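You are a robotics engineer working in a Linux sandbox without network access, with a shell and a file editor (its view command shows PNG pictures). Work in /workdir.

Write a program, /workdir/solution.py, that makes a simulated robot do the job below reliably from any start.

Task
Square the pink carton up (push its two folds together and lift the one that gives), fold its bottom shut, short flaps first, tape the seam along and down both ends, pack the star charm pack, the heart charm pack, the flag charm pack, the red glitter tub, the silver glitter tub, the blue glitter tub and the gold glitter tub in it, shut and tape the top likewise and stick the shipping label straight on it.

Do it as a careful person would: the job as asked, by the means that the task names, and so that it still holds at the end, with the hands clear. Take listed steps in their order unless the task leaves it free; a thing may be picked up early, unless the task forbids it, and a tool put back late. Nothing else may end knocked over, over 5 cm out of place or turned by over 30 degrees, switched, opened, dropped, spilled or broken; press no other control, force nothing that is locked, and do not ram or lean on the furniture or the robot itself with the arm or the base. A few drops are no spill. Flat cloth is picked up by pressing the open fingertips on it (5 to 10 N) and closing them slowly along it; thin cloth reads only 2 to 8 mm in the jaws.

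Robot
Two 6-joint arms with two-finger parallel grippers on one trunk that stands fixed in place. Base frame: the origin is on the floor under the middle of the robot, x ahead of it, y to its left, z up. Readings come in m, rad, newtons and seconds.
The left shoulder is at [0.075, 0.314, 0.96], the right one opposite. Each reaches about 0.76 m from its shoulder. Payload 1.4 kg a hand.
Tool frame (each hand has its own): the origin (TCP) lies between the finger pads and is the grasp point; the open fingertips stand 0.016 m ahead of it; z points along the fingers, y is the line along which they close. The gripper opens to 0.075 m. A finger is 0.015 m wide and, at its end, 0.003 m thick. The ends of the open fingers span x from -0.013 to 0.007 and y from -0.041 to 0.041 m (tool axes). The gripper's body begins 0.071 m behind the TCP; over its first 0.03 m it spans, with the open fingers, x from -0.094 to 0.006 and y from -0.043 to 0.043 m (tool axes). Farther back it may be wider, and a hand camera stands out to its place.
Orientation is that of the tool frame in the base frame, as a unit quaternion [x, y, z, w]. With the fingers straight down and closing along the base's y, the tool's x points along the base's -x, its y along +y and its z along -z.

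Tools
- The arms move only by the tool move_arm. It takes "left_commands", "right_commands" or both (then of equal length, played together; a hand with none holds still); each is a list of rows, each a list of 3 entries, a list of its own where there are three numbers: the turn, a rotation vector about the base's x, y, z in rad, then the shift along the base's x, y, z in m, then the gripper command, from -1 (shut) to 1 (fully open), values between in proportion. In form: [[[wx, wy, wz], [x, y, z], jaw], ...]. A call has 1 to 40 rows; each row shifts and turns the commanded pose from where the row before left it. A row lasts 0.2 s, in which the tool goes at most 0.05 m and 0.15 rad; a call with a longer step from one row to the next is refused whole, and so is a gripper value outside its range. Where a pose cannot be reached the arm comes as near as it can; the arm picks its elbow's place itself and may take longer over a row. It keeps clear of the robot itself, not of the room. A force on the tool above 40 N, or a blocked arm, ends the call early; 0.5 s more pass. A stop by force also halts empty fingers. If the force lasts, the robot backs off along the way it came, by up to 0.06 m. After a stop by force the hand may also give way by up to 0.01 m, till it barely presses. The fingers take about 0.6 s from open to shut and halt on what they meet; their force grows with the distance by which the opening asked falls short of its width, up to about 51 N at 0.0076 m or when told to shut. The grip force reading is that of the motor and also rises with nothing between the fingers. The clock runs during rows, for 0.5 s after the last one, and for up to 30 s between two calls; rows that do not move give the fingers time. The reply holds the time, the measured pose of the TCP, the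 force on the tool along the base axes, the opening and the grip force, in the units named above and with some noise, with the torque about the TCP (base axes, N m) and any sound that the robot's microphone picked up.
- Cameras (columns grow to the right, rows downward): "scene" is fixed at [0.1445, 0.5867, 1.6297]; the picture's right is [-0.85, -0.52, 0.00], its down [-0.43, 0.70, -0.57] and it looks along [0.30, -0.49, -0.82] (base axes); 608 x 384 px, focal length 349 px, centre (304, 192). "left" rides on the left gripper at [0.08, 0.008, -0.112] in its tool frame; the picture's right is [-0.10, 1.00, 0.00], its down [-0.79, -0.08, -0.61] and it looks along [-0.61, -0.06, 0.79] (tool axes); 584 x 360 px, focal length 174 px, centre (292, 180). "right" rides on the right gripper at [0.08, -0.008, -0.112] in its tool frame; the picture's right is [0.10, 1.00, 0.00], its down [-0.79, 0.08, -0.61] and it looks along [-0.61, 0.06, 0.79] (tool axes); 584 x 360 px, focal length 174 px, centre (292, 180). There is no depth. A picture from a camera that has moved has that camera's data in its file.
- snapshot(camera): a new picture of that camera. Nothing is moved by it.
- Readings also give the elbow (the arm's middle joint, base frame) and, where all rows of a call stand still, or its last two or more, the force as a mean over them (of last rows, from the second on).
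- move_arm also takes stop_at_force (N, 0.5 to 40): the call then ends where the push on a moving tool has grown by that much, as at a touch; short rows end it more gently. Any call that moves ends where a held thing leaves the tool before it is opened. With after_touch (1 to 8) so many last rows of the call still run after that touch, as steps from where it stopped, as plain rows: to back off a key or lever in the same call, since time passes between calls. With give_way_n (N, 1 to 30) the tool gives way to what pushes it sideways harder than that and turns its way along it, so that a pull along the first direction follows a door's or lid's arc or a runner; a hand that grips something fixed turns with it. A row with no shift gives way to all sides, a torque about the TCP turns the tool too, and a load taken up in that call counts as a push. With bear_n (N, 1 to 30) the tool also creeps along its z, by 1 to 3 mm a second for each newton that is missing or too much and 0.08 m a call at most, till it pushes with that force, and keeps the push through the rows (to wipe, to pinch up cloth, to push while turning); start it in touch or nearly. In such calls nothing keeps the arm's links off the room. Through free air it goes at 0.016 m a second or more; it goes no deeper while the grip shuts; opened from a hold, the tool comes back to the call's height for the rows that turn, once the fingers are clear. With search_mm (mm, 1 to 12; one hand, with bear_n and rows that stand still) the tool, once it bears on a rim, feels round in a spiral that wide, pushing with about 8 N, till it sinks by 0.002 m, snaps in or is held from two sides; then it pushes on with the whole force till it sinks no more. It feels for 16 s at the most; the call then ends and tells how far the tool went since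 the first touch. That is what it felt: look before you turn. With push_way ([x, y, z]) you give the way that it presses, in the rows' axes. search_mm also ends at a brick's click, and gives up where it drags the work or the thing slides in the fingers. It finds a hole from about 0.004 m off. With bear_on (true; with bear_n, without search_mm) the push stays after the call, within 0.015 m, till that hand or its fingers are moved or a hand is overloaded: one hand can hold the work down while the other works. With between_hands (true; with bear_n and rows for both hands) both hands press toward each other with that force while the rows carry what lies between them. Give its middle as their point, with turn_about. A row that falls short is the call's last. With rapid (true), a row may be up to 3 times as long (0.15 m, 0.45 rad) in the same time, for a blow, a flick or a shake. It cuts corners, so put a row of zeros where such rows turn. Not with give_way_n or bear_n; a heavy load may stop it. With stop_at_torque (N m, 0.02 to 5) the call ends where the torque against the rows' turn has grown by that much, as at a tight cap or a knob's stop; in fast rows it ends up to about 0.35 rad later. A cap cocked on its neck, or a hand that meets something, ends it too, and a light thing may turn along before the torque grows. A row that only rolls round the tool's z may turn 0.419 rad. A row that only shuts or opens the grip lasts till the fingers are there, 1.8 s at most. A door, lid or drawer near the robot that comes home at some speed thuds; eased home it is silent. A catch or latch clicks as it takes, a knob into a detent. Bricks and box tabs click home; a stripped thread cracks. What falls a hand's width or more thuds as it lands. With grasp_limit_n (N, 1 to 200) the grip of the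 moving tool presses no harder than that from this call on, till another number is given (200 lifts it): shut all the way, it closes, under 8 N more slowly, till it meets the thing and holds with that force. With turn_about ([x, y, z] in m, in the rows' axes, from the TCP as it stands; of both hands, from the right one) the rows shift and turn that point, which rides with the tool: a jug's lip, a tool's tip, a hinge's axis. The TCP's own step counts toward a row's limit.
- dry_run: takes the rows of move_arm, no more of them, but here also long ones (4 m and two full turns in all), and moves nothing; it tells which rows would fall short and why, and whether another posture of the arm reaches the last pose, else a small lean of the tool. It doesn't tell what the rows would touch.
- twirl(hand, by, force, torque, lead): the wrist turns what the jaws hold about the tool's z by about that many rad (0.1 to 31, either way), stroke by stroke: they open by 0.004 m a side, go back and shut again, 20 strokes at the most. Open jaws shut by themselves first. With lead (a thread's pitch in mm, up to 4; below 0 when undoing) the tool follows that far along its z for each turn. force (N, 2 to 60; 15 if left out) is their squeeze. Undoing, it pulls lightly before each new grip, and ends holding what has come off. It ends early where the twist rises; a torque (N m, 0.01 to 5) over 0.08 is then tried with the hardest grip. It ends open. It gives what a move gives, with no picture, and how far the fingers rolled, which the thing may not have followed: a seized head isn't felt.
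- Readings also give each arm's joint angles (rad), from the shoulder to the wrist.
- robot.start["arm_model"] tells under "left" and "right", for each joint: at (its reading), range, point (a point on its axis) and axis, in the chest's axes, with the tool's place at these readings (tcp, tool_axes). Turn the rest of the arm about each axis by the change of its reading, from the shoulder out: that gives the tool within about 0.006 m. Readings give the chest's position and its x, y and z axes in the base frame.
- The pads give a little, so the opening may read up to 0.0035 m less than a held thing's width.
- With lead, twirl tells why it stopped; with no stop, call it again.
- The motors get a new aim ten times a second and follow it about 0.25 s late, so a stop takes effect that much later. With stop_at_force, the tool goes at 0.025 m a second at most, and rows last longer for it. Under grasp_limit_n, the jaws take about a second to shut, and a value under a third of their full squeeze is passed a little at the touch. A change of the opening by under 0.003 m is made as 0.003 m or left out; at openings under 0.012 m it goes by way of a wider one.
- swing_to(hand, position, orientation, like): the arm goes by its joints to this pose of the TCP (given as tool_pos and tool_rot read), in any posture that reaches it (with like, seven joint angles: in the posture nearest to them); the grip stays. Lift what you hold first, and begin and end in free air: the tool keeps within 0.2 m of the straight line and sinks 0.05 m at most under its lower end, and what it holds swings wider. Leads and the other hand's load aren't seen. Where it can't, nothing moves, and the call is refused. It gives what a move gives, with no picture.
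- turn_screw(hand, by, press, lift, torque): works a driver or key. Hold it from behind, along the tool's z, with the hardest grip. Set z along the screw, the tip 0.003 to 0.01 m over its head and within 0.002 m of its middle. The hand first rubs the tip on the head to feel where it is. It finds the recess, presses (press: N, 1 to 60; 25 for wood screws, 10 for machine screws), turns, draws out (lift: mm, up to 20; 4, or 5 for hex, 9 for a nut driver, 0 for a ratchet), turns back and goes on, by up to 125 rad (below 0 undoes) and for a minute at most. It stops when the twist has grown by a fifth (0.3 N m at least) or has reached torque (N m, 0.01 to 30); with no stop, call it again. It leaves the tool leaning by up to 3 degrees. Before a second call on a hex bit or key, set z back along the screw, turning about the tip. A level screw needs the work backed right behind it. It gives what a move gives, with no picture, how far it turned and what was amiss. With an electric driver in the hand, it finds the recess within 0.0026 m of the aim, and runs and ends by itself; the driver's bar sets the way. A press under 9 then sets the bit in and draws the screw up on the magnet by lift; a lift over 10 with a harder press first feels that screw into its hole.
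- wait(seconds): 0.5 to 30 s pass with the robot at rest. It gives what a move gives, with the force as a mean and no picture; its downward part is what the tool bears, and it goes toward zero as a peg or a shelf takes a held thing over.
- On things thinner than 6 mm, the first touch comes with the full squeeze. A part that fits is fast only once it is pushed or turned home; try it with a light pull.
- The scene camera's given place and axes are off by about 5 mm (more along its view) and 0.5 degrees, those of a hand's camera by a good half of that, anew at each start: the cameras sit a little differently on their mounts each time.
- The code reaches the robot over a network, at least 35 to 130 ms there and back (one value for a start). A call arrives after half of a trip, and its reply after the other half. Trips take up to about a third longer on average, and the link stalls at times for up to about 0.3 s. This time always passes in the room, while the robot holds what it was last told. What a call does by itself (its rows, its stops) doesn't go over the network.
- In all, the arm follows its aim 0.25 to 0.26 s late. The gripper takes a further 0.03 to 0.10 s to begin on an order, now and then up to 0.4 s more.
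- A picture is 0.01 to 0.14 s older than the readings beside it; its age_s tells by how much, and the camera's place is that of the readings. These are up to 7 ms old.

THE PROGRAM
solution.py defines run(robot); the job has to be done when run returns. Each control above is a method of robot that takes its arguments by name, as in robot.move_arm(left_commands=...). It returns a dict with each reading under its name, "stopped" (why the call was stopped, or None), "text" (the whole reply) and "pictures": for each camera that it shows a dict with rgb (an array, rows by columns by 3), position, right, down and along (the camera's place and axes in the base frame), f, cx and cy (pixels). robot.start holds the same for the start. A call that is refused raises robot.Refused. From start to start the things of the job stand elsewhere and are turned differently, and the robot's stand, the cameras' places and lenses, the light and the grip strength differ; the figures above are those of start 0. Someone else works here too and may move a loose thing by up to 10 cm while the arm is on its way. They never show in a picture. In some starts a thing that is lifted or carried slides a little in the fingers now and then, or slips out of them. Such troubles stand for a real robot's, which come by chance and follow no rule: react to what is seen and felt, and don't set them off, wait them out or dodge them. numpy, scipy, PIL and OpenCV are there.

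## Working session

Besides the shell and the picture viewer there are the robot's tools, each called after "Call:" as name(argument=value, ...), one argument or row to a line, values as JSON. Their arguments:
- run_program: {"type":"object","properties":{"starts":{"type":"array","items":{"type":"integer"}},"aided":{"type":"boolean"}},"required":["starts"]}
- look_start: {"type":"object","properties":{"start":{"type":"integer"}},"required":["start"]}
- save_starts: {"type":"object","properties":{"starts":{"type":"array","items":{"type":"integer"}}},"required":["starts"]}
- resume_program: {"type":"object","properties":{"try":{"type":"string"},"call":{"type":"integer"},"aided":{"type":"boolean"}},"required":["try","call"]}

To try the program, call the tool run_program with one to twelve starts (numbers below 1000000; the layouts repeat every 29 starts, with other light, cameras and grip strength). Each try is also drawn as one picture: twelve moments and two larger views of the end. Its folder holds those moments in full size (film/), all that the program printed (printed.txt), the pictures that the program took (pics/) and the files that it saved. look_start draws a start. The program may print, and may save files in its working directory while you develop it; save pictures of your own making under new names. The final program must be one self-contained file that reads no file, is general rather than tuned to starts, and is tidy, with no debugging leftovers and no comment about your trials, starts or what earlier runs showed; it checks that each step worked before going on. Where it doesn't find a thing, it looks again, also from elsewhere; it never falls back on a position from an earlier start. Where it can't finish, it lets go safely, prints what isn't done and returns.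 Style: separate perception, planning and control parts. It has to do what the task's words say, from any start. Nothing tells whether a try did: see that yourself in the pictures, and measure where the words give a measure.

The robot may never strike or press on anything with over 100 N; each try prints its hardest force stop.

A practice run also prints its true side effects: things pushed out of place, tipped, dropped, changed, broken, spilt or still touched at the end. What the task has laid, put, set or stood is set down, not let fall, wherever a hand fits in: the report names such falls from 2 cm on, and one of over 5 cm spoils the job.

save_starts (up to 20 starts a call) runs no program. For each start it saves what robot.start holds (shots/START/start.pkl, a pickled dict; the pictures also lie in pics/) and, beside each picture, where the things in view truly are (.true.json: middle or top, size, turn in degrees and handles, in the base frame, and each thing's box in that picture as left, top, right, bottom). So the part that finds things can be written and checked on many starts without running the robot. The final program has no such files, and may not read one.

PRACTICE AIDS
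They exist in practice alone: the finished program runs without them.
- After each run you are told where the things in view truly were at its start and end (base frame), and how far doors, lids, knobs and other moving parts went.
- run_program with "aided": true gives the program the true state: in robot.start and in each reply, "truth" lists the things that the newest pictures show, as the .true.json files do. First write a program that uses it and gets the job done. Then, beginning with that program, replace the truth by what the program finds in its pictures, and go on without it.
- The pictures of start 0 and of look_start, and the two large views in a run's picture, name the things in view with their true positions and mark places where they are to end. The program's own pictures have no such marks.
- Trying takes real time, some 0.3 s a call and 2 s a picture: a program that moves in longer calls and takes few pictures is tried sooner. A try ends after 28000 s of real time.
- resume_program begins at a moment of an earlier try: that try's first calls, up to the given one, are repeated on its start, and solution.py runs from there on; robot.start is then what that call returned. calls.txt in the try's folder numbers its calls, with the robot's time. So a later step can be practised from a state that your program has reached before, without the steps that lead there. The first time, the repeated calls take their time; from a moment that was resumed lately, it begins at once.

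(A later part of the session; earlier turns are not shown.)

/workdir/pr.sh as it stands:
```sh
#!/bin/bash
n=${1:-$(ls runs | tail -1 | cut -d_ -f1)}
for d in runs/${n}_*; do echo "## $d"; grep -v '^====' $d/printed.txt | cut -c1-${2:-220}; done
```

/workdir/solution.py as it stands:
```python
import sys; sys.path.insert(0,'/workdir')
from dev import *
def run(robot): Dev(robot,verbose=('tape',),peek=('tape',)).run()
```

View /workdir/v/a.png

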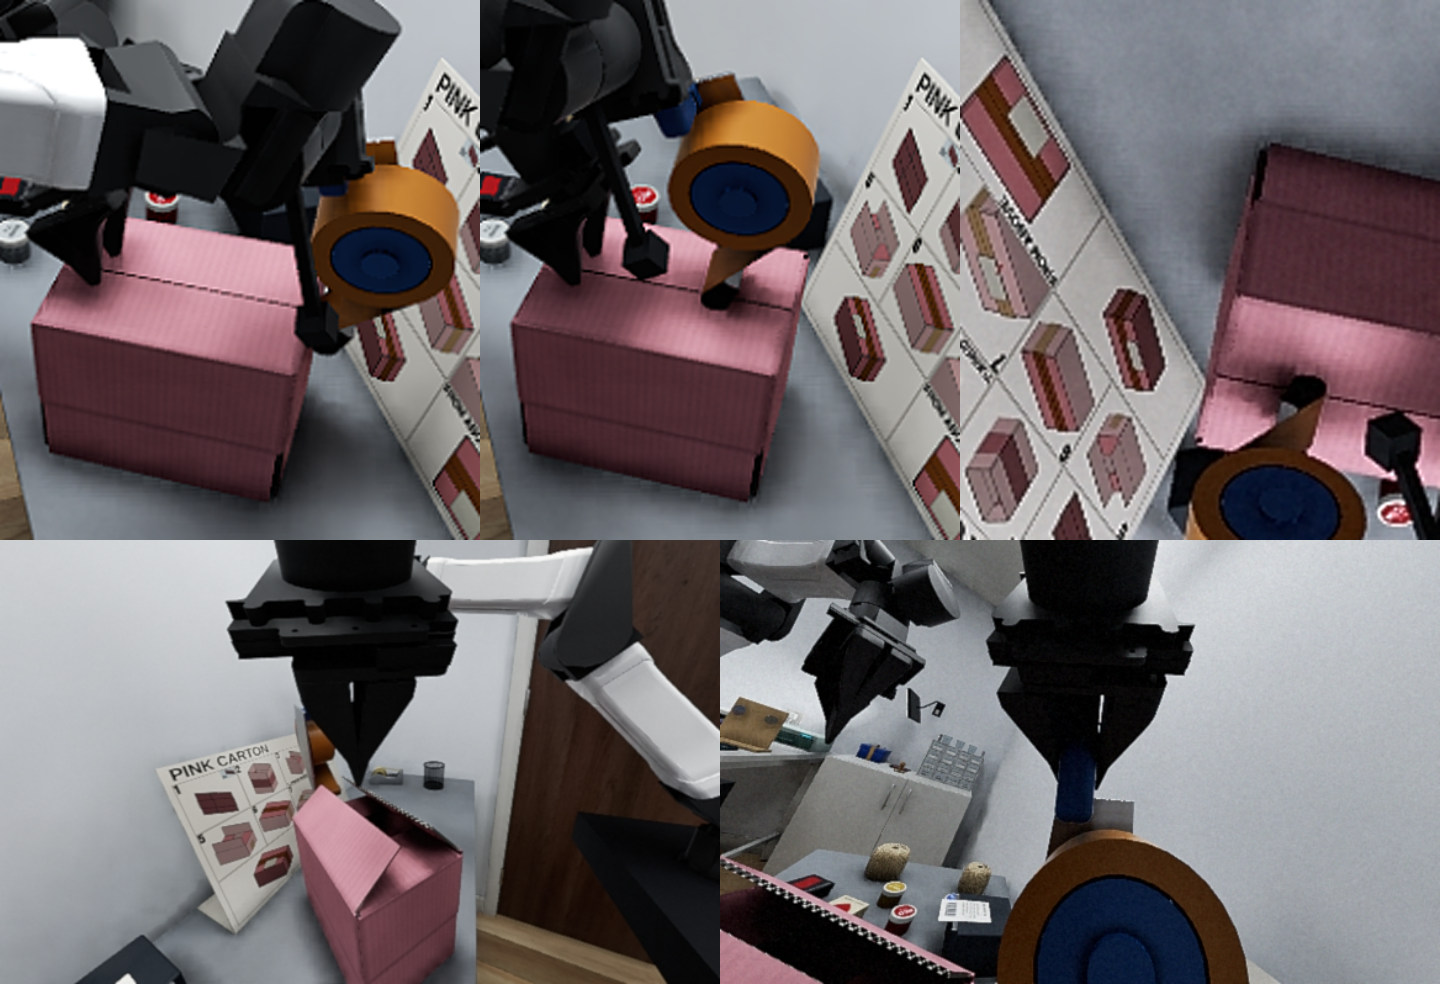

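```bash
cd /workdir && ./pr.sh 033 210 | cut -c1-210 | head -50; grep -n "def gunpose" -A8 src/*.py; cat runs/033*/solution.py
```

```text
## runs/033_start6
resumed True
{'c': array([ 0.3947, -0.1418]), 'yaw': -1.0, 'shear': 2.299999999999997, 'rim': 0.917}
[234.6] p0     l(336,-134,931) e(-3,3,-5) F(-1,1,4) T(0.5,1.8,2.4,1.0,-0.2,0.2) r(487,-134,1128) e(-2,1,1) F(8,-2,-2) T(-0.1,-0.7,0.1,0.3,-0.7,0.2) | C[0.392, -0.066, 0.866] y179 t90 bbf=90 bw=89 fbf=89 rbf=90 
      gun est [ 0.52  -0.143  1.075] true [0.519, -0.14, 1.078] 13.0 94 roller [115.   1.   6.]
[235.4] p1     l(336,-134,931) e(-3,3,-5) F(-1,2,6) T(0.5,1.8,2.4,1.0,-0.2,0.2) r(487,-135,1130) e(0,0,-1) F(0,1,-2) T(0.1,-2.8,4.1,-0.1,-0.3,0.1) | C[0.392, -0.066, 0.866] y179 t90 bbf=90 bw=89 fbf=89 rbf=90 r
      gun est [ 0.519 -0.144  1.077] true [0.517, -0.14, 1.08] 13.0 94 roller [112.   0.   7.]
[236.2] p2     l(336,-134,931) e(-3,3,-5) F(0,0,5) T(0.5,1.8,2.4,1.0,-0.2,0.2) r(485,-136,1129) e(2,0,-4) F(8,-2,-1) T(0.4,-6.0,6.2,-0.4,-0.2,0.1) | C[0.392, -0.066, 0.866] y179 t90 bbf=90 bw=89 fbf=89 rbf=90 r
      gun est [ 0.518 -0.145  1.076] true [0.516, -0.14, 1.079] 12.0 93 roller [114.  -1.   7.]
[237.0] p3     l(336,-134,931) e(-3,3,-5) F(0,1,6) T(0.5,1.8,2.4,1.0,-0.2,0.2) r(482,-135,1126) e(3,0,-8) F(7,-3,-2) T(0.1,-6.0,4.5,-0.5,-0.4,0.0) | C[0.392, -0.066, 0.866] y179 t90 bbf=90 bw=89 fbf=89 rbf=90 r
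      gun est [ 0.517 -0.146  1.075] true [0.515, -0.142, 1.077] 7.0 92 roller [117.  -6.   5.]
     {'heard': 'rip'}
[238.4] p4     l(336,-134,931) e(-3,3,-5) F(0,0,5) T(0.8,1.0,3.9,0.9,-0.1,0.1) r(441,-135,1129) e(0,0,-2) F(6,-2,0) T(-0.1,-1.6,1.6,-0.3,-0.3,0.1) | C[0.392, -0.066, 0.866] y179 t90 bbf=90 bw=89 fbf=89 rbf=90 r
      gun est [ 0.479 -0.144  1.08 ] true [0.476, -0.141, 1.081] 7.0 93 roller [90. -3. 10.]
     {'heard': 'rip'}
[239.6] p5     l(336,-134,931) e(-3,3,-5) F(1,2,5) T(0.8,1.0,3.8,1.0,-0.1,0.1) r(417,-134,1129) e(1,0,-2) F(4,-2,2) T(0.2,-0.4,-1.4,0.1,-0.2,0.0) | C[0.392, -0.066, 0.866] y179 t90 bbf=90 bw=89 fbf=89 rbf=90 rw
      gun est [ 0.456 -0.144  1.08 ] true [0.452, -0.14, 1.081] 8.0 93 roller [67. -2. 10.]
[240.8] p6     l(335,-134,931) e(-4,3,-5) F(0,0,7) T(0.2,1.5,3.1,1.0,-0.2,0.2) r(396,-134,1130) e(4,0,-1) F(10,-1,0) T(-0.1,-2.8,3.2,0.4,-0.2,0.1) | C[0.392, -0.067, 0.867] y179 t90 bbf=90 bw=89 fbf=89 rbf=90 r
      gun est [ 0.436 -0.143  1.082] true [0.433, -0.142, 1.083] 7.0 93 roller [53. -3. 13.]
     {'heard': 'rip'}
[243.5] off    l(320,-57,965) e(1,-1,-1) F(2,-4,1) T(-0.5,-2.8,2.6,-0.1,-0.1,-0.1) r(392,-134,1129) e(0,0,-2) F(4,-3,1) T(0.0,-0.2,0.1,-0.0,-0.2,0.1) | C[0.388, -0.066, 0.866] y179 t90 bbf=90 fbf=89 ftf=6 rbf=9
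[245.1] look   l(471,-54,996) e(2,2,1) F(-4,2,0) T(-0.4,4.5,-6.8,0.4,-0.4,-0.2) r(392,-134,1129) e(0,0,-2) F(4,-2,1) T(0.0,0.2,-0.5,0.0,-0.2,0.0) | C[0.388, -0.066, 0.866] y179 t90 bbf=90 bw=89 fbf=89 ftf=6 lbf
     {'heard': 'rip'}
[247.2] q0     r(337,-132,1123) e(-2,0,0) F(1,-1,1) T(-0.5,2.1,-1.6,0.4,-0.1,0.0) | C[0.388, -0.065, 0.866] y179 t90 bbf=90 bw=89 fbf=89 ftf=7 lbf=90 lw=91 rbf=90
      gun est [ 0.382 -0.141  1.08 ] true [0.377, -0.14, 1.079] 7.0 93 roller [14. -0. 12.]
     {'heard': 'rip, rip'}
[249.2] q1     r(280,-132,1108) e(0,-1,1) F(3,-1,0) T(0.7,1.5,0.8,0.3,-0.1,0.3) | C[0.388, -0.065, 0.866] y179 t90 bbf=90 bw=89 fbf=89 ftf=7 lbf=90 lw=91 rbf=90 rw=91
      gun est [ 0.332 -0.142  1.074] true [0.327, -0.139, 1.071] 5.0 93 roller [-8. -1. 15.]
     {'heard': 'rip'}
[251.1] q2     r(230,-131,1092) e(0,0,0) F(1,-2,2) T(0.8,0.5,1.2,0.4,0.0,0.5) | C[0.388, -0.065, 0.866] y179 t90 bbf=90 bw=89 fbf=89 ftf=7 lbf=90 lw=91 rbf=90 rw=91
      gun est [ 0.287 -0.14   1.066] true [0.283, -0.139, 1.061] 5.0 92 roller [-33.  -0.  16.]
     {'heard': 'rip'}
[252.9] q3     r(190,-131,1078) e(2,0,0) F(-1,1,0) T(1.3,-2.6,1.5,0.6,0.1,0.5) | C[0.388, -0.065, 0.866] y179 t90 bbf=90 bw=89 fbf=89 ftf=7 lbf=90 lw=91 rbf=90 rw=91
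      gun est [ 0.249 -0.14   1.058] true [0.245, -0.139, 1.052] 4.0 92 roller [-57.  -0.  16.]
     {'heard': 'rip'}
[254.1] q4     r(166,-130,1079) e(3,0,2) F(1,0,2) T(1.2,-4.3,3.5,0.7,-0.0,0.4) | C[0.388, -0.065, 0.866] y179 t90 bbf=90 bw=89 fbf=89 ftf=7 lbf=90 lw=91 rbf=90 rw=91
      gun est [ 0.224 -0.139  1.059] true [0.222, -0.139, 1.052] 4.0 92 roller [-83.  -1.  16.]
     {'heard': 'rip'}
[255.3] q5     r(138,-128,1077) e(0,1,0) F(1,-1,2) T(-4.0,1.3,-0.1,1.1,-0.2,0.2) | C[0.388, -0.065, 0.866] y179 t90 bbf=90 bw=89 fbf=89 ftf=7 lbf=90 lw=91 rbf=90 rw=91
      gun est [ 0.197 -0.137  1.058] true [0.197, -0.137, 1.05] 4.0 92 roller [-109.    1.   17.]
                                                                                                                                                                                                                  
src/dev.py:87:def gunpose(B,s,z,th):
src/dev.py-88-    R=B[:3,:3]@rot(Y,th*D)@rot(X,90*D)
src/dev.py-89-    return frame(apply(B,[s,0,z])-R@ROLLER,R)
src/dev.py-90-def take_gun(g,gam=15,at=-0.058):
src/dev.py-91-    t=g.truth.get('blue tape gun') or dict(centre=[0.444,-0.576,0.769],yaw=10)
src/dev.py-92-    G=frame(t['centre'],rot(Z,t['yaw']*D)); GT=tool([at,-.017,-.008],pitch=gam); T=G@GT
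src/dev.py-93-    g.move(right=[(shifted(T,[0,0,0.07]),1)]); g.move(right=T,speed=0.1,hold=1); g.move(right=-1,hold=4)
src/dev.py-94-    GT=inv(G)@g.pose('right'); GT[1,3]=-0.017
src/dev.py-95-    h=g.hands['right']; h.weight=3.6; h.balance=apply(inv(GT),[0.03,0,0]); h.point=apply(inv(GT),ROLLER)
import sys; sys.path.insert(0,'/workdir/src')
from exp3 import *
def run(robot):
    g=Dev(robot); g.look('left'); b=known(g,Box([0.395,-0.143],0,2)); b.rim=0.917; print(vars(b)); g.memo['b']=b; g.solids=box_solids(b,0.005,0)
    e=LONG/2+0.002; r=0.01
    P=[(e+r*np.sin(a*D),r*np.cos(a*D),72,a) for a in (68,45,22,0)]+[(s,r,68,0) for s in (0.09,0.065,0.04)]
    for i,p in enumerate(P):
        g.track(right=[gun_leg(g,b,*p,F=4)],speed=0.05); g.hands['right'].trim*=0.5; g.log(f'p{i}'); gun_state(g,b)
    g.look('left'); g.look('scene')
    g.relax('left'); L=g.aim('left'); g.move(left=[shifted(L,[0,0,0.01]),shifted(L,[-0.02,0.08,0.03])],speed=0.05); g.look('left'); g.log('off')
    g.move(left=g.sweep('left',eye([0.50,-0.14,0.9],0.25,yaw=-75,pitch=50))); g.look('left'); g.look('scene'); g.log('look')
    P=[(s,r,th,0) for s,th in zip(np.linspace(0.04,-e,7)[1:],(60,50,42,36,36,36))]
    for i,p in enumerate(P):
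        g.track(right=[gun_leg(g,b,*p,F=4)],speed=0.05); g.hands['right'].trim*=0.5; g.log(f'q{i}',['right']); gun_state(g,b)
        if i in (2,5): g.look('left'); g.look('scene')
    pad()
```

```bash
cd /workdir && wc -l prog/*.py && cat prog/k_tape.py prog/z_job.py
```

```text
   217 prog/a_geometry.py
   202 prog/b_things.py
   271 prog/c_sight.py
   184 prog/d_finders.py
    47 prog/e_routes.py
   362 prog/f_poses.py
   202 prog/g_rig.py
   104 prog/h_eyes.py
   194 prog/i_carry.py
   160 prog/j_folds.py
    55 prog/k_tape.py
    39 prog/z_job.py
  2037 total
from j_folds import *

# ---------------------------------------------------------------------------------------------------------------------
# Control: taping
# ---------------------------------------------------------------------------------------------------------------------


class Taper(Worker):
    """Tapes the seam of the end that is up: the right hand rolls the gun, the left one holds the carton."""

    FORCE = 4.0

    def __init__(self, rig, eyes, gunner, folder):
        super().__init__(rig, eyes)
        self.gunner, self.folder = gunner, folder

    def roll(self, seam, stations):
        """Leads the roller through stations with an even force, following the surface where it is flat."""
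        rig, held = self.rig, self.gunner.held
        for station in stations:
            rig.move({"right": (seam.gun(station) @ held, -self.FORCE * seam.normal(station))}, speed=0.05)
            if station[3] % 90 == 0:
                expect(abs(seam.feel(station, rig.pose("right") @ inv(held))) < 0.025, "the roller lost the carton")
                rig.hands["right"].aim = seam.gun(station) @ held
                rig.correct("right", gain=0.5)

    def tape(self):
        rig, scene, gunner = self.rig, self.scene, self.gunner
        self.go({"left": vantage("left", scene.carton, scene.solids())})
        gunner.take_for_taping(scene.working_room())
        self.go({"right": Seam(scene.carton).gun(Seam.READY) @ gunner.held})
        gunner.gauge()
        carton = self.eyes.carton(scene.carton, ["left"], lean=2)
        self.folder.hold_shut()
        seam, rig.heard = Seam(carton), ""
        rig.track({"right": [seam.gun(Seam.READY) @ gunner.held, seam.gun(Seam.RISE[0], 0.015) @ gunner.held]}, speed=0.1)
        self.roll(seam, Seam.RISE[:1] + Seam.RISE)
        expect("rip" in rig.heard, "no tape came off the roll")
        rig.relax("left")
        rig.move({"left": [astride(carton, 90, 0.02)[0], (steadying(carton, 0.025), SHUT)]}, speed=0.12)
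        rig.correct("left")
        rig.move({"left": [steadying(carton, 0.002), (steadying(carton), -13 * Z)]}, speed=0.05)
        self.roll(seam, Seam.RUN + Seam.FALL)
        rig.heard = ""
        for tilt in (50, 58, 65, 72):
            last = (-Seam.END, Seam.TAIL, tilt, -90)
            self.roll(seam, [last])
            if "snap" in rig.heard:
                break
        rig.relax()
        rig.move({"right": seam.gun(last, 0.02) @ gunner.held}, speed=0.06)
        rig.move({"left": steadying(carton, 0.05), "right": shifted(seam.gun(last, 0.03), 0.09 * Z) @ gunner.held}, speed=0.12)
        expect("snap" in rig.heard, "the tape was not cut")
        gunner.put(gunner.berth)
        self.eyes.carton(scene.carton, lean=2, loose=HANDS)
from k_tape import *

# ---------------------------------------------------------------------------------------------------------------------
# The job
# ---------------------------------------------------------------------------------------------------------------------


class Job:
    def __init__(self, robot):
        optics = Optics(robot.start["pictures"], {hand: read_pose(robot.start, hand) for hand in HANDS})
        self.rig = Rig(robot, optics.biases)
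        self.eyes = Eyes(self.rig, optics)
        self.porter, self.gunner, self.folder = (skill(self.rig, self.eyes) for skill in (Porter, Gunner, Folder))
        self.taper = Taper(self.rig, self.eyes, self.gunner, self.folder)
        self.gun_home = None

    def steps(self):
        return [("find the things", self.survey),
                ("lay the gun aside", self.gun_aside),
                ("make room", self.make_room),
                ("square the carton up", self.folder.square),
                ("stand it bottom up", self.folder.stand),
                ("fold the bottom's short flaps", self.folder.fold_short_flaps),
                ("start the bottom's first long flap", self.folder.start_long_flap),
                ("fold the bottom's long flaps", self.folder.fold_long_flaps),
                ("tape the bottom", self.taper.tape)]

    def survey(self):
        self.gun_home = self.eyes.survey().gun

    def keep_out(self):
        scene = self.eyes.scene
        return scene.working_room() + Folds(scene.carton).room()

    def gun_aside(self):
        self.gunner.make_room(self.keep_out())

    def make_room(self):
        self.porter.clear(self.keep_out())
```

```bash
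cd /workdir && cat prog/g_rig.py && grep -n "class Seam" -A75 prog/f_poses.py
```

```text
from f_poses import *
from scipy.spatial.transform import Rotation

# ---------------------------------------------------------------------------------------------------------------------
# Control: the two soft arms, moved by true poses and by the forces they are to exert
# ---------------------------------------------------------------------------------------------------------------------

NO_PUSH = np.zeros(3)
OPEN, SHUT = 1.0, -1.0


class Trouble(Exception):
    """A step did not work."""


def expect(condition, complaint):
    if not condition:
        raise Trouble(complaint)


def read_pose(reply, hand):
    return frame(reply[hand + "_tool_pos"], Rotation.from_quat(reply[hand + "_tool_rot"]).as_matrix())


def jaw_for(opening):
    return float(np.clip(opening / 0.0375 - 1, -1, 1))


class Hand:
    """What one hand is told to do: its true pose (aim), its jaw and its push; `sent` is the pose the robot holds."""

    def __init__(self, bias, read, opening):
        self.arm, self.bias, self.trim = bias.arm, bias, np.zeros(6)
        self.aim, self.sent, self.jaw, self.push = bias.true(read), read, jaw_for(opening), NO_PUSH
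        self.lapsed, self.adrift = None, True
        self.carry()

    def carry(self, load=(), weight=0.0, balance=TIP, point=TIP):
        """Declares the spheres round a load, its weight, its centre of mass and the point that pushes."""
        self.load, self.weight, self.balance, self.point = load, weight, balance, point

    def effort(self, T, push):
        """The joint torques that bear the load and exert the push."""
        if not self.weight and not push.any():
            return np.zeros(6)
        q = self.arm.solve(T)[0]
        return self.arm.torques(q, self.point, push) + self.arm.torques(q, self.balance, self.weight * Z)

    def command(self, T, push):
        """The pose to send so that the soft, offset joints come to T under that effort."""
        return self.bias.read(T, self.trim + self.effort(T, push) * (1 / Arm.STIFFNESS + Arm.FLEX))

    def steps(self, rows):
        """The rows of move_arm that lead through the given absolute rows."""
        steps, self.lapsed = [], None
        for sent, self.jaw, self.aim, self.push in rows:
            distance, angle = gap(self.sent, sent)
            sent = blend(self.sent, sent, 1 / max(1, distance / 0.0499, angle / 0.1499))
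            steps.append([rotvec(sent[:3, :3] @ self.sent[:3, :3].T).tolist(),
                          (sent[:3, 3] - self.sent[:3, 3]).tolist(), float(self.jaw)])
            self.sent = sent
        return steps

    def states(self, legs):
        """The (pose, jaw, push) after each leg; a leg is a pose, a jaw value, a push or a tuple of these."""
        states = [(self.aim, self.jaw, self.push)]
        for leg in legs if isinstance(legs, list) else [legs]:
            parts = {np.ndim(part): part for part in (leg if isinstance(leg, tuple) else [leg])}
            pose, jaw, push = states[-1]
            states.append((parts.get(2, pose), parts.get(0, jaw), parts.get(1, NO_PUSH if 2 in parts else push)))
        return states


class Rig:
    """Moves the arms and takes pictures."""

    def __init__(self, robot, biases):
        self.robot, self.now, self.heard = robot, robot.start, ""
        self.hands = {name: Hand(biases[name], read_pose(self.now, name), self.opening(name)) for name in HANDS}

    def pose(self, name):
        hand = self.hands[name]
        return hand.bias.true(read_pose(self.now, name), -Arm.FLEX * hand.effort(hand.aim, hand.push))

    def aim(self, name):
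        return self.hands[name].aim

    def lag(self, name):
        return self.pose(name)[:3, 3] - self.aim(name)[:3, 3]

    def opening(self, name):
        return self.now[name + "_width"]

    def spheres(self, name, loaded=True):
        return spheres_at(name, self.aim(name), self.opening(name), self.hands[name].load if loaded else ())

    def set_biases(self, biases):
        for name, hand in self.hands.items():
            hand.aim, hand.bias = biases[name].true(hand.bias.read(hand.aim)), biases[name]

    def rows(self, plans, speed, turn):
        """Rows (sent pose, jaw, aim, push) for plans with equally many legs, which the hands run in step."""
        rows = {name: [] for name in plans}
        sent = {name: self.hands[name].sent for name in plans}
        for index in range(1, len(next(iter(plans.values())))):
            count, extra = 1, {}
            for name, states in plans.items():
                hand, (A, _, a), (B, _, b) = self.hands[name], states[index - 1], states[index]
                extra[name] = inv(hand.command(A, a)) @ sent[name]
                fine = [sent[name]] + [hand.command(blend(A, B, s), a + s * (b - a)) for s in (1 / 3, 2 / 3, 1)]
                distance, angle = 3 * np.max(list(map(gap, fine, fine[1:])), 0)
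                count = max(count, distance / 0.046, angle / 0.138, *(vec(*gap(A, B)) / vec(speed, turn) / 0.2))
            count = int(np.ceil(count - 1e-6))
            for name, states in plans.items():
                (A, _, a), (B, jaw, b) = states[index - 1], states[index]
                for s in np.arange(1, count + 1) / count:
                    T, push = blend(A, B, s), a + s * (b - a)
                    sent[name] = self.hands[name].command(T, push) @ blend(extra[name], np.eye(4), s)
                    rows[name].append((sent[name], jaw, T, push))
        return rows

    def move(self, legs, speed=0.23, turn=0.69, hold=0):
        """Runs the legs given for each hand, then `hold` rows at rest; raises Trouble if the robot ends them early."""
        plans = {name: self.hands[name].states(legs[name]) for name in legs}
        if len({len(states) for states in plans.values()}) == 1:
            rows = self.rows(plans, speed, turn)
        else:
            rows = {name: self.rows({name: states}, speed, turn)[name] for name, states in plans.items()}
        count = max(map(len, rows.values())) + hold
        self.play({name: own + own[-1:] * (count - len(own)) for name, own in rows.items()}, count)

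    def play(self, rows, count):
        first = 0
        while first < count:
            for name, hand in self.hands.items():
                if name not in rows and hand.lapsed is not None:
                    rows[name] = [hand.lapsed] * count
            commands = {name + "_commands": self.hands[name].steps(rows[name][first:first + 40]) for name in rows}
            self.now = self.robot.move_arm(**commands)
            self.heard += " " + str(self.now.get("heard", ""))
            why = self.now["stopped"] or next((key for key in self.now if "out of reach" in key), "")
            if not why:
                first += 40
                continue
            harmless = "left the tool" in why and not any(len(hand.load) for hand in self.hands.values())
            for name, hand in self.hands.items():
                if name not in rows:
                    hand.lapsed = (hand.sent, hand.jaw, hand.aim, hand.push)
                elif not harmless:
                    hand.aim, hand.push, hand.trim = self.pose(name), NO_PUSH, np.zeros(6)
                hand.sent, hand.adrift = read_pose(self.now, name), True
            if not harmless:
                raise Trouble("the arm was stopped: " + why)
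            row = re.search(r"row (\d+)", why)
            first = min(first + (int(row[1]) - 1 if row else 39), count - 1)

    def correct(self, *names, gain=0.8):
        """Leans the next commands against what the joints lag behind, up to a bounded effort."""
        for name in names:
            hand = self.hands[name]
            lag = hand.arm.solve(hand.aim)[0] - hand.arm.solve(self.pose(name))[0]
            hand.trim = np.clip(hand.trim + gain * lag, -Arm.EFFORT / Arm.STIFFNESS, Arm.EFFORT / Arm.STIFFNESS)

    def relax(self, *names):
        for name in names or HANDS:
            self.hands[name].trim = np.zeros(6)

    def track(self, legs, **pace):
        """Moves and then corrects the lag, so that a path of such moves is held under load."""
        self.move(legs, **pace)
        self.correct(*legs)

    def anchor(self, name):
        """In free air, makes the pose that the robot holds known again after a stop."""
        hand = self.hands[name]
        if hand.adrift:
            sent = hand.command(hand.aim, NO_PUSH)
            try:
                self.now = self.robot.swing_to(hand=name, position=sent[:3, 3].tolist(),
                                               orientation=Rotation.from_matrix(sent[:3, :3]).as_quat().tolist())
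            except self.robot.Refused:
                return
            hand.sent, hand.lapsed, hand.adrift = sent, None, bool(self.now["stopped"])

    def travel(self, goals, solids, jaw=None):
        """Takes one or both hands to poses in free air, round the solids and each other."""
        self.relax(*goals)
        legs = {}
        for name, goal in goals.items():
            hand, other = self.hands[name], OTHER[name]
            expect(hand.arm.solve(goal)[1] > 0, f"the {name} hand can't reach where it has to go")
            opening = self.opening(name) if jaw is None else (jaw + 1) * 0.0375
            obstacle = self.spheres(other) if other not in goals else None
            legs[name], _ = route(name, hand.aim, goal, solids, opening, hand.load, obstacle)
            if jaw is not None:
                legs[name][0] = (legs[name][0], jaw)
        self.move(legs, hold=1)
        for name in goals:
            self.anchor(name)

    def snapshot(self, camera):
        return self.robot.snapshot(camera=camera)["pictures"][camera]
335:class Seam:
336-    """The roller's way up the far wall, along the seam and down the near wall.
337-
338-    A station is (along, height, the gun's tilt, the slope of the surface), in the carton's frame.
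339-    """
340-
341-    END, TOP, TAIL = LONG / 2 + BOARD + 0.01, BOARD / 2 + 0.01, -0.052
342-    READY = (END + 0.045, 0.0, 74, 90)
343-    RISE = [(END, TAIL, 76, 90), (END, -0.028, 74, 90), (END, -0.006, 72, 90), (END - 0.003, TOP - 0.005, 71, 45),
344-            (END - 0.02, TOP, 70, 0), (0.07, TOP, 70, 0), (0.04, TOP, 68, 0)]
345-    RUN = [(0.0, TOP, 58, 0), (-0.04, TOP, 47, 0), (-0.075, TOP, 39, 0), (-0.104, TOP, 36, 0)]
346-    FALL = [(0.001 - END, TOP - 0.004, 36, -45), (-END, -0.008, 36, -85), (-END, -0.03, 38, -90), (-END, TAIL, 40, -90)]
347-
348-    def __init__(self, carton):
349-        self.frame = carton.frame()
350-
351-    def normal(self, station):
352-        return self.frame[:3, :3] @ vec(sin(station[3]), 0, cos(station[3]))
353-
354-    def gun(self, station, out=0.0):
355-        G = self.frame @ frame((station[0], 0, station[1]), rot(Y, station[2]) @ rot(X, 90)) @ frame(-Gun.ROLLER)
356-        return shifted(G, out * self.normal(station))
357-
358-    def feel(self, station, G):
359-        """Shifts the way to where the roller has met the surface; returns by how much."""
360-        miss = (apply(G, Gun.ROLLER) - apply(self.gun(station), Gun.ROLLER)) @ self.normal(station)
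361-        self.frame = shifted(self.frame, miss * self.normal(station))
362-        return miss
```

```bash
cd /workdir && cat prog/i_carry.py && grep -n "class Gun" -A45 prog/b_things.py && cat dev.py
```

```text
from h_eyes import *

# ---------------------------------------------------------------------------------------------------------------------
# Control: taking things up and setting them down
# ---------------------------------------------------------------------------------------------------------------------


class Worker:
    """What all the skills share: the arms, the cameras and what is known of the table."""

    def __init__(self, rig, eyes):
        self.rig, self.eyes = rig, eyes

    @property
    def scene(self):
        return self.eyes.scene

    def go(self, goals, jaw=None):
        self.rig.travel(goals, self.scene.solids(), jaw)
        self.rig.correct(*goals)

    def descend(self, hand, T):
        self.rig.track({hand: blend(T, hover(T), 0.35)}, speed=0.15)
        self.rig.track({hand: shifted(T, 0.005 * Z)}, speed=0.06)
        self.rig.move({hand: T}, speed=0.04)

    def grip(self, hand, jaw, low, high, what):
        self.rig.move({hand: jaw}, hold=3)
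        expect(low < self.rig.opening(hand) < high, f"the {hand} hand missed {what}")

    def let_go(self, hand, jaw, away):
        self.rig.hands[hand].carry()
        self.rig.relax(hand)
        self.rig.move({hand: jaw}, hold=2)
        self.rig.move({hand: away}, speed=0.15)


class Porter(Worker):
    """Carries the goods about."""

    def take(self, hand, kind, choose):
        """Lifts a thing in the grasp that choose(thing) gives; returns the thing as it stood, and the grasp."""
        for _ in range(4):
            thing = self.scene.goods[kind]
            T, value = choose(thing)
            expect(value > 0, f"the {kind.name} can't be reached")
            self.go({hand: hover(T)}, jaw_for(opening_for(thing)))
            seen = self.eyes.thing(hand, thing)
            if seen is None:
                self.eyes.goods([kind])
                continue
            self.scene.goods[kind] = seen
            if np.linalg.norm(seen.place - thing.place) < 0.015 and abs(seen.yaw - thing.yaw) < 12:
                break
        else:
            raise Trouble(f"the {kind.name} is not where it was seen")
        T = upright(seen.place, seen.yaw) @ inv(upright(thing.place, thing.yaw)) @ T
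        self.descend(hand, T)
        width = 2 * kind.half
        self.grip(hand, jaw_for(width - 0.0055), width - 0.0045, width + 0.005, f"the {kind.name}")
        self.rig.hands[hand].carry([(0, 0, 0.002, 1.3 * kind.half)], 0.3)
        del self.scene.goods[kind]
        self.rig.move({hand: blend(T, hover(T), 0.7)}, speed=0.15)
        return seen, T

    def reach_for(self, kind, keep_out):
        """The hand that can take a thing, once any other goods that hinder it are out of the way."""
        scene, thing = self.scene, self.scene.goods[kind]
        for without in ([kind], GOODS):
            options = {hand: best_grasp(hand, thing, scene.solids("table", *without)) for hand in HANDS}
            hand = "left" if options["left"][1] > 0.35 else max(HANDS, key=lambda name: options[name][1])
            if options[hand][1] > 0:
                break
        else:
            raise Trouble(f"the {kind.name} can't be reached")
        if without is GOODS:
            needed = swept(hand, [options[hand][0]], opening_for(thing))
            for other in list(scene.goods.values()):
                if other.kind != kind and clearance(footprint(other), needed) < 0:
                    self.shift(other.kind, other.place, keep_out + needed)
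        return hand

    def shift(self, kind, wanted, keep_out, fits=lambda thing: 1.0):
        """Sets a thing down on the table as near as can be to the place wanted."""
        scene, hand = self.scene, self.reach_for(kind, keep_out)
        self.go({OTHER[hand]: REST[OTHER[hand]]})
        thing, T = self.take(hand, kind, lambda thing: best_grasp(hand, thing, scene.solids("table", kind)))
        there, release = best_release(hand, thing, T, free_places(thing, scene, wanted, keep_out), scene.solids("table"), fits)
        there, release = (thing, T) if there is None else (there, release)
        self.go({hand: blend(release, hover(release), 0.7)})
        self.descend(hand, release)
        self.let_go(hand, jaw_for(opening_for(thing)), hover(release))
        scene.goods[kind] = there
        seen = self.eyes.thing(hand, there)
        if seen is None:
            self.eyes.goods([kind])
        else:
            scene.goods[kind] = seen

    def clear(self, keep_out):
        """Moves the goods out of the given solids."""
        scene = self.scene
        missing = [kind for kind in GOODS if kind not in scene.goods]
        if missing:
            self.eyes.goods(missing)
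        for _ in range(2 * len(GOODS)):
            inside = [thing for thing in scene.goods.values() if clearance(footprint(thing), keep_out) < 0]
            if not inside:
                return
            thing = max(inside, key=lambda thing: thing.place[1])
            self.shift(thing.kind, vec(min(thing.place[0], 0.5), 0.14), keep_out)
        raise Trouble("the goods stay in the way")


class Gunner(Worker):
    """Handles the tape gun with the right hand. `held` is the tool's pose in the gun's frame."""

    held = berth = None

    def way_to(self, G):
        return max((15, 28, 0, 42), key=lambda pitch: gun_merit(G, pitch, self.scene))

    def take(self, way):
        scene, grip = self.scene, gun_grip(way)
        for _ in range(4):
            before = scene.gun
            self.go({"right": hover(before @ grip)}, jaw_for(0.06))
            seen, fit = fit_gun([self.eyes.view("right")], before)
            if fit.agreement < 0.5:
                self.eyes.gun()
                continue
            scene.gun = seen
            if gap(seen, before)[0] < 0.015:
                break
        else:
            raise Trouble("the tape gun is not where it was seen")
        self.descend("right", seen @ grip)
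        self.grip("right", SHUT, Gun.WIDTH - 0.006, Gun.WIDTH + 0.005, "the tape gun")
        self.hold(shifted(grip, (inv(seen) @ self.rig.pose("right") - grip)[:3, 3] * [1, 0, 1]))
        scene.gun = None
        self.rig.move({"right": shifted(seen @ grip, 0.04 * Z)}, speed=0.1)
        return seen

    def hold(self, held, share=1.0):
        self.held = held
        self.rig.hands["right"].carry(Gun.spheres(inv(held)), share * Gun.WEIGHT, *apply(inv(held), [Gun.BALANCE, Gun.ROLLER]))

    def take_for_taping(self, keep_out):
        """Takes the gun up the other way round, after turning it on the table if it doesn't lie handily for that."""
        scene = self.scene
        if gun_merit(scene.gun, "taping", scene) < 0.3:
            berth = gun_berth(scene, self.way_to(scene.gun), True, keep_out)
            expect(berth is not None, "there is no room to turn the tape gun")
            self.carry_to(berth)
        self.berth = self.take("taping")

    def gauge(self):
        """Sees how the gun sits in the fingers."""
        T = self.rig.pose("right")
        expect(self.rig.opening("right") > Gun.WIDTH - 0.006, "the tape gun has slipped out")
        G, fit = fit_gun([self.eyes.view(camera, False) for camera in ("scene", *HANDS)], T @ inv(self.held), held=True)
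        expect(fit.agreement > 0.4, "the tape gun is not seen in the hand")
        self.hold(inv(G) @ T)

    def put(self, G):
        T = G @ self.held
        self.go({"right": shifted(T, 0.04 * Z)})
        self.rig.track({"right": shifted(T, 0.012 * Z)}, speed=0.08)
        self.hold(self.held, 0.4)
        self.rig.move({"right": T}, speed=0.03, hold=1)
        self.hold(self.held, 0.0)
        self.rig.relax("right")
        self.rig.move({"right": T})
        self.let_go("right", jaw_for(0.06), hover(T))
        self.held, self.scene.gun = None, G
        seen, fit = fit_gun([self.eyes.view("right")], G)
        if fit.agreement < 0.5:
            self.eyes.gun()
        else:
            self.scene.gun = seen

    def carry_to(self, G):
        self.take(self.way_to(self.scene.gun))
        self.put(G)

    def make_room(self, keep_out):
        """Lays the gun out of the way; if it can be done, so that it is ready for taping."""
        scene = self.scene
        if clearance(Gun.spheres(scene.gun), keep_out) < 0:
            way = self.way_to(scene.gun)
            berth = gun_berth(scene, way, True, keep_out)
            berth = gun_berth(scene, way, False, keep_out) if berth is None else berth
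            expect(berth is not None, "there is no room for the tape gun")
            self.carry_to(berth)
181:class Gun:
182-    """The tape gun in its own frame: x from the handle toward the roller, z along the roll's axis, up as it lies."""
183-
184-    HEIGHT, WEIGHT, WIDTH = TABLE + 0.029, 3.6, 0.023
185-    HUB, ROLLER, BALANCE, HANDLE_Y = vec(0.036, 0.0115, 0), vec(0.1435, -0.0525, 0), vec(0.03, 0, 0), -0.017
186-    BALLS = np.array([(0.036, 0.0115, 0, 0.058), (0.135, -0.045, 0, 0.034), (0.09, -0.02, 0, 0.04),
187-                      *[(x, -0.017, 0, 0.02) for x in (-0.05, -0.08, -0.11, -0.14)]])
188-    ROLL = drum(HUB, 0.052, -0.0245, 0.0245)
189-    HANDLE = np.vstack([block((-0.153, -0.017 - y, -z), (-0.028, -0.017 + y, z)) for y, z in ((0.011, 0.01), (0.005, 0.016))])
190-
191-    @classmethod
192-    def parts(cls, G):
193-        return {"orange": [apply(G, cls.ROLL)], "blue": [apply(G, cls.HANDLE)]}
194-
195-    @classmethod
196-    def spheres(cls, G):
197-        return np.column_stack([apply(G, cls.BALLS[:, :3]), cls.BALLS[:, 3]])
198-
199-    @staticmethod
200-    def solids(G):
201-        return [Solid(G, (-0.016, -0.04, -0.029), (0.088, 0.063, 0.029)), Solid(G, (0.08, -0.063, -0.029), (0.154, 0, 0.029)),
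202-                Solid(G, (-0.153, -0.029, -0.029), (0.0, -0.005, 0.017))]
"""development harness: logging, checkpoints, resume"""
import sys,os,glob,pickle,time,traceback,json
sys.path.insert(0,'/workdir/prog')
from z_job import *
import z_job,h_eyes,d_finders
np.set_printoptions(precision=3,suppress=True,linewidth=220)
I=lambda v,k=1:'('+','.join(str(int(round(x*k))) for x in v)+')'
def startno(): return int(os.getcwd().split('start')[-1].split('_')[0])
class Proxy:
    def __init__(s,robot): s.r=robot; s.start=robot.start; s.Refused=robot.Refused; s.n=0; s.truth={}; s.fresh={}; s.note(robot.start); s.after=None
    def note(s,reply):
        for t in reply.get('truth') or []: s.truth[t['name']]=t; s.fresh[t['name']]=t
    def __getattr__(s,name):
        def call(**k):
            s.n+=1; reply=getattr(s.r,name)(**k)
            if name=='snapshot': s.note(reply)
            else:
                s.fresh={}
                ex={k:v for k,v in reply.items() if v and ('reach' in k or not k.startswith(('left','right','chest','time','text','truth','pictures','stops so far')))}
                if ex: print('      !',str(ex)[:170])
            return reply
        return call
def told(T):
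    o=[]
    for k,t in T.items():
        if k=='pink carton': o.append(f"C{I(t['centre'],1e3)} y{t['yaw']:.0f} t{t['tilt']}")
        elif 'carton' in k and abs(t.get('now',0))>2.5: o.append(''.join(w[0] for w in k.split()[2:])+f"={t['now']:.0f}")
    return ' '.join(sorted(o))
def carton_error(c,T):
    f=T.get('pink carton')
    if not f: return ''
    ws=[w.mean(0) for w in c.parts()[:2]]; e=min((w-f['centre'] for w in ws),key=np.linalg.norm)
    return f"err{I(e,1e3)} {wrap(c.yaw-f['yaw'],180):.1f}"
def show(c): return f"{I(c.place,1e3)} y{c.yaw:.0f} l{c.lean:.0f} f{I(c.flaps)}"
class Dev:
    def __init__(s,robot,verbose=(),peek=()):
        s.robot=Proxy(robot); s.verbose,s.peek=verbose,peek; s.step=''; s.done=[]; s.k=0; s.saved=[]
        state=None
        if robot.start['time']>0.5:
            for f in sorted(glob.glob(f'/workdir/runs/*_start{startno()}*/ck_*.pkl')):
                t=float(f.split('_')[-1][:-4])
                if abs(t-robot.start['time'])<0.4:
                    c=pickle.load(open(f,'rb'))
                    if all(gap(c['read'][h],read_pose(robot.start,h))[0]<0.002 for h in HANDS): state=c
            if not state: raise SystemExit('no checkpoint')
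            s.robot.start=dict(robot.start,pictures=state['pictures']); s.robot.n=state['n']; s.done=state['done']; s.robot.truth=state['truth']
        s.pictures={h:{k:v for k,v in p.items() if k!='rgb'} for h,p in s.robot.start['pictures'].items()}
        s.job=job=Job(s.robot)
        if state:
            job.rig.hands=state['hands']; job.eyes.optics=state['optics']; job.eyes.scene=state['scene']
            for name,d in state['own'].items(): (job if name=='job' else getattr(job,name)).__dict__.update(d)
        s.hook()
    def log(s,tag):
        rig=s.job.rig; t=f"[{rig.now['time']:.0f}] {tag}"
        for h in s.moved:
            t+=f" {h[0]}{I(rig.pose(h)[:3,3],1e3)} e{I(rig.lag(h),1e3)} F{I(rig.now[h+'_contact_force'])} w{rig.opening(h)*1e3:.0f}"
        g=s.robot.fresh.get('blue tape gun'); H=s.job.gunner.held
        if g and H is not None:
            G=rig.pose('right')@inv(H); t+=f" G{I(G[:3,3]-g['centre'],1e3)} R{I(apply(inv(s.job.eyes.scene.carton.frame())@G,Gun.ROLLER),1e3)}"
        print(t,'|',told(s.robot.fresh),flush=True)
    def hook(s):
        rig,eyes=s.job.rig,s.job.eyes; move,view=rig.move,eyes.view
        def match(names): return any(n in s.step for n in names)
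        def moved(legs,**k):
            fr=sys._getframe(1); name=fr.f_code.co_name
            if name=='track': fr=fr.f_back
            tag=f'{fr.f_code.co_name}:{fr.f_lineno}'; s.moved=list(legs)
            try: move(legs,**k)
            finally:
                if name!='travel' and match(s.peek): s.robot.snapshot(camera='scene')
                if name!='travel' and match(s.verbose): s.log(tag)
        rig.move=moved
        def viewed(camera,*a):
            v=view(camera,*a); s.k+=1
            if s.step!='find the things' or os.path.exists('/workdir/KEEP_SURVEY'):
                w=copy.copy(v); w.rgb=np.uint8(v.rgb.clip(0,255)); w.clear=np.uint8(v.clear); w.truth=dict(s.robot.fresh); w.step=s.step; w.index=s.k; v.index=s.k
                pickle.dump(w,open(f'v{s.k:03d}.pkl','wb'))
            return v
        eyes.view=viewed
        ids=lambda V:[getattr(v,'index',0) for v in V]
        def fc(views,guess,*a):
            c,fit=d_finders.fit_carton(views,guess,*a); pickle.dump((guess,a,c),open(f'fit{ids(views)[0]:03d}.pkl','wb'))
            print(f"   carton {ids(views)} {show(c)} a{fit.agreement:.2f} n{fit.count} {carton_error(c,s.robot.fresh)} | {told(s.robot.fresh)}"); return c,fit
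        def ft(views,kind,*a):
            th,sc=d_finders.find_thing(views,kind,*a); t=s.robot.fresh.get(kind.name)
            print(f"   {kind.name} {ids(views)[:3]} {I(th.place,1e3)} s{sc:.2f}",t and f"err{I(th.place-t['centre'][:2],1e3)} {wrap(th.yaw-t['yaw'],90) if kind.symmetry else 0:.0f} z{t['centre'][2]} t{t.get('tilt')}"); return th,sc
        def fg(views,guess,**k):
            G,fit=d_finders.fit_gun(views,guess,**k); t=s.robot.fresh.get('blue tape gun')
            print(f"   gun {ids(views)} {I(G[:3,3],1e3)} y{bearing(G[:,0]):.0f} d{I((inv(guess)@G)[:3,3],1e3)}{I(np.degrees(rotvec((inv(guess)@G)[:3,:3])))} a{fit.agreement:.2f} n{fit.count}",t and f"err{I(G[:3,3]-t['centre'],1e3)} {wrap(bearing(G[:,0])-t['yaw']):.1f}"); return G,fit
        def fa(views,c,side):
            a=d_finders.flap_angle(views,c,side); print(f'     {side}={a:.0f}',end=''); return a
        for m in list(sys.modules.values()):
            if getattr(m,'__file__',None) and '/prog/' in m.__file__ and os.path.basename(m.__file__)>='h':
                m.fit_carton,m.find_thing,m.fit_gun,m.flap_angle=fc,ft,fg,fa
    def checkpoint(s):
        job=s.job; job.rig.now=s.robot.wait(seconds=0.5); t=job.rig.now['time']
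        plain=lambda o:{k:v for k,v in o.__dict__.items() if not isinstance(v,(Rig,Eyes,Worker)) and not callable(v)}
        own={k:plain(v) for k,v in job.__dict__.items() if isinstance(v,Worker)}; own['job']=plain(job)
        pickle.dump(dict(n=s.robot.n,done=s.done,hands=job.rig.hands,optics=job.eyes.optics,scene=job.eyes.scene,own=own,pictures=s.pictures,truth=s.robot.truth,
                         read={h:read_pose(job.rig.now,h) for h in HANDS}),open(f'ck_{len(s.done):02d}_{t:.2f}.pkl','wb'))
        print(f'== {len(s.done)} {s.step}: t={t:.1f} call {s.robot.n}',flush=True)
    def run(s,last=None,steps=None):
        try:
            for words,step in steps or s.job.steps():
                if words in s.done: continue
                s.step=words
                s.job.persist(step) if hasattr(s.job,'persist') else step()
                s.done.append(words); s.checkpoint()
                if last and last in words: break
        except Trouble as e: print('TROUBLE',s.step,':',e,'@',[f'{f.name}:{f.lineno}' for f in traceback.extract_tb(e.__traceback__)][1:5]); s.robot.snapshot(camera='scene'); print(told(s.robot.fresh))
        except Exception: traceback.print_exc(file=sys.stdout)
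        print(' '*2600+'.')
```

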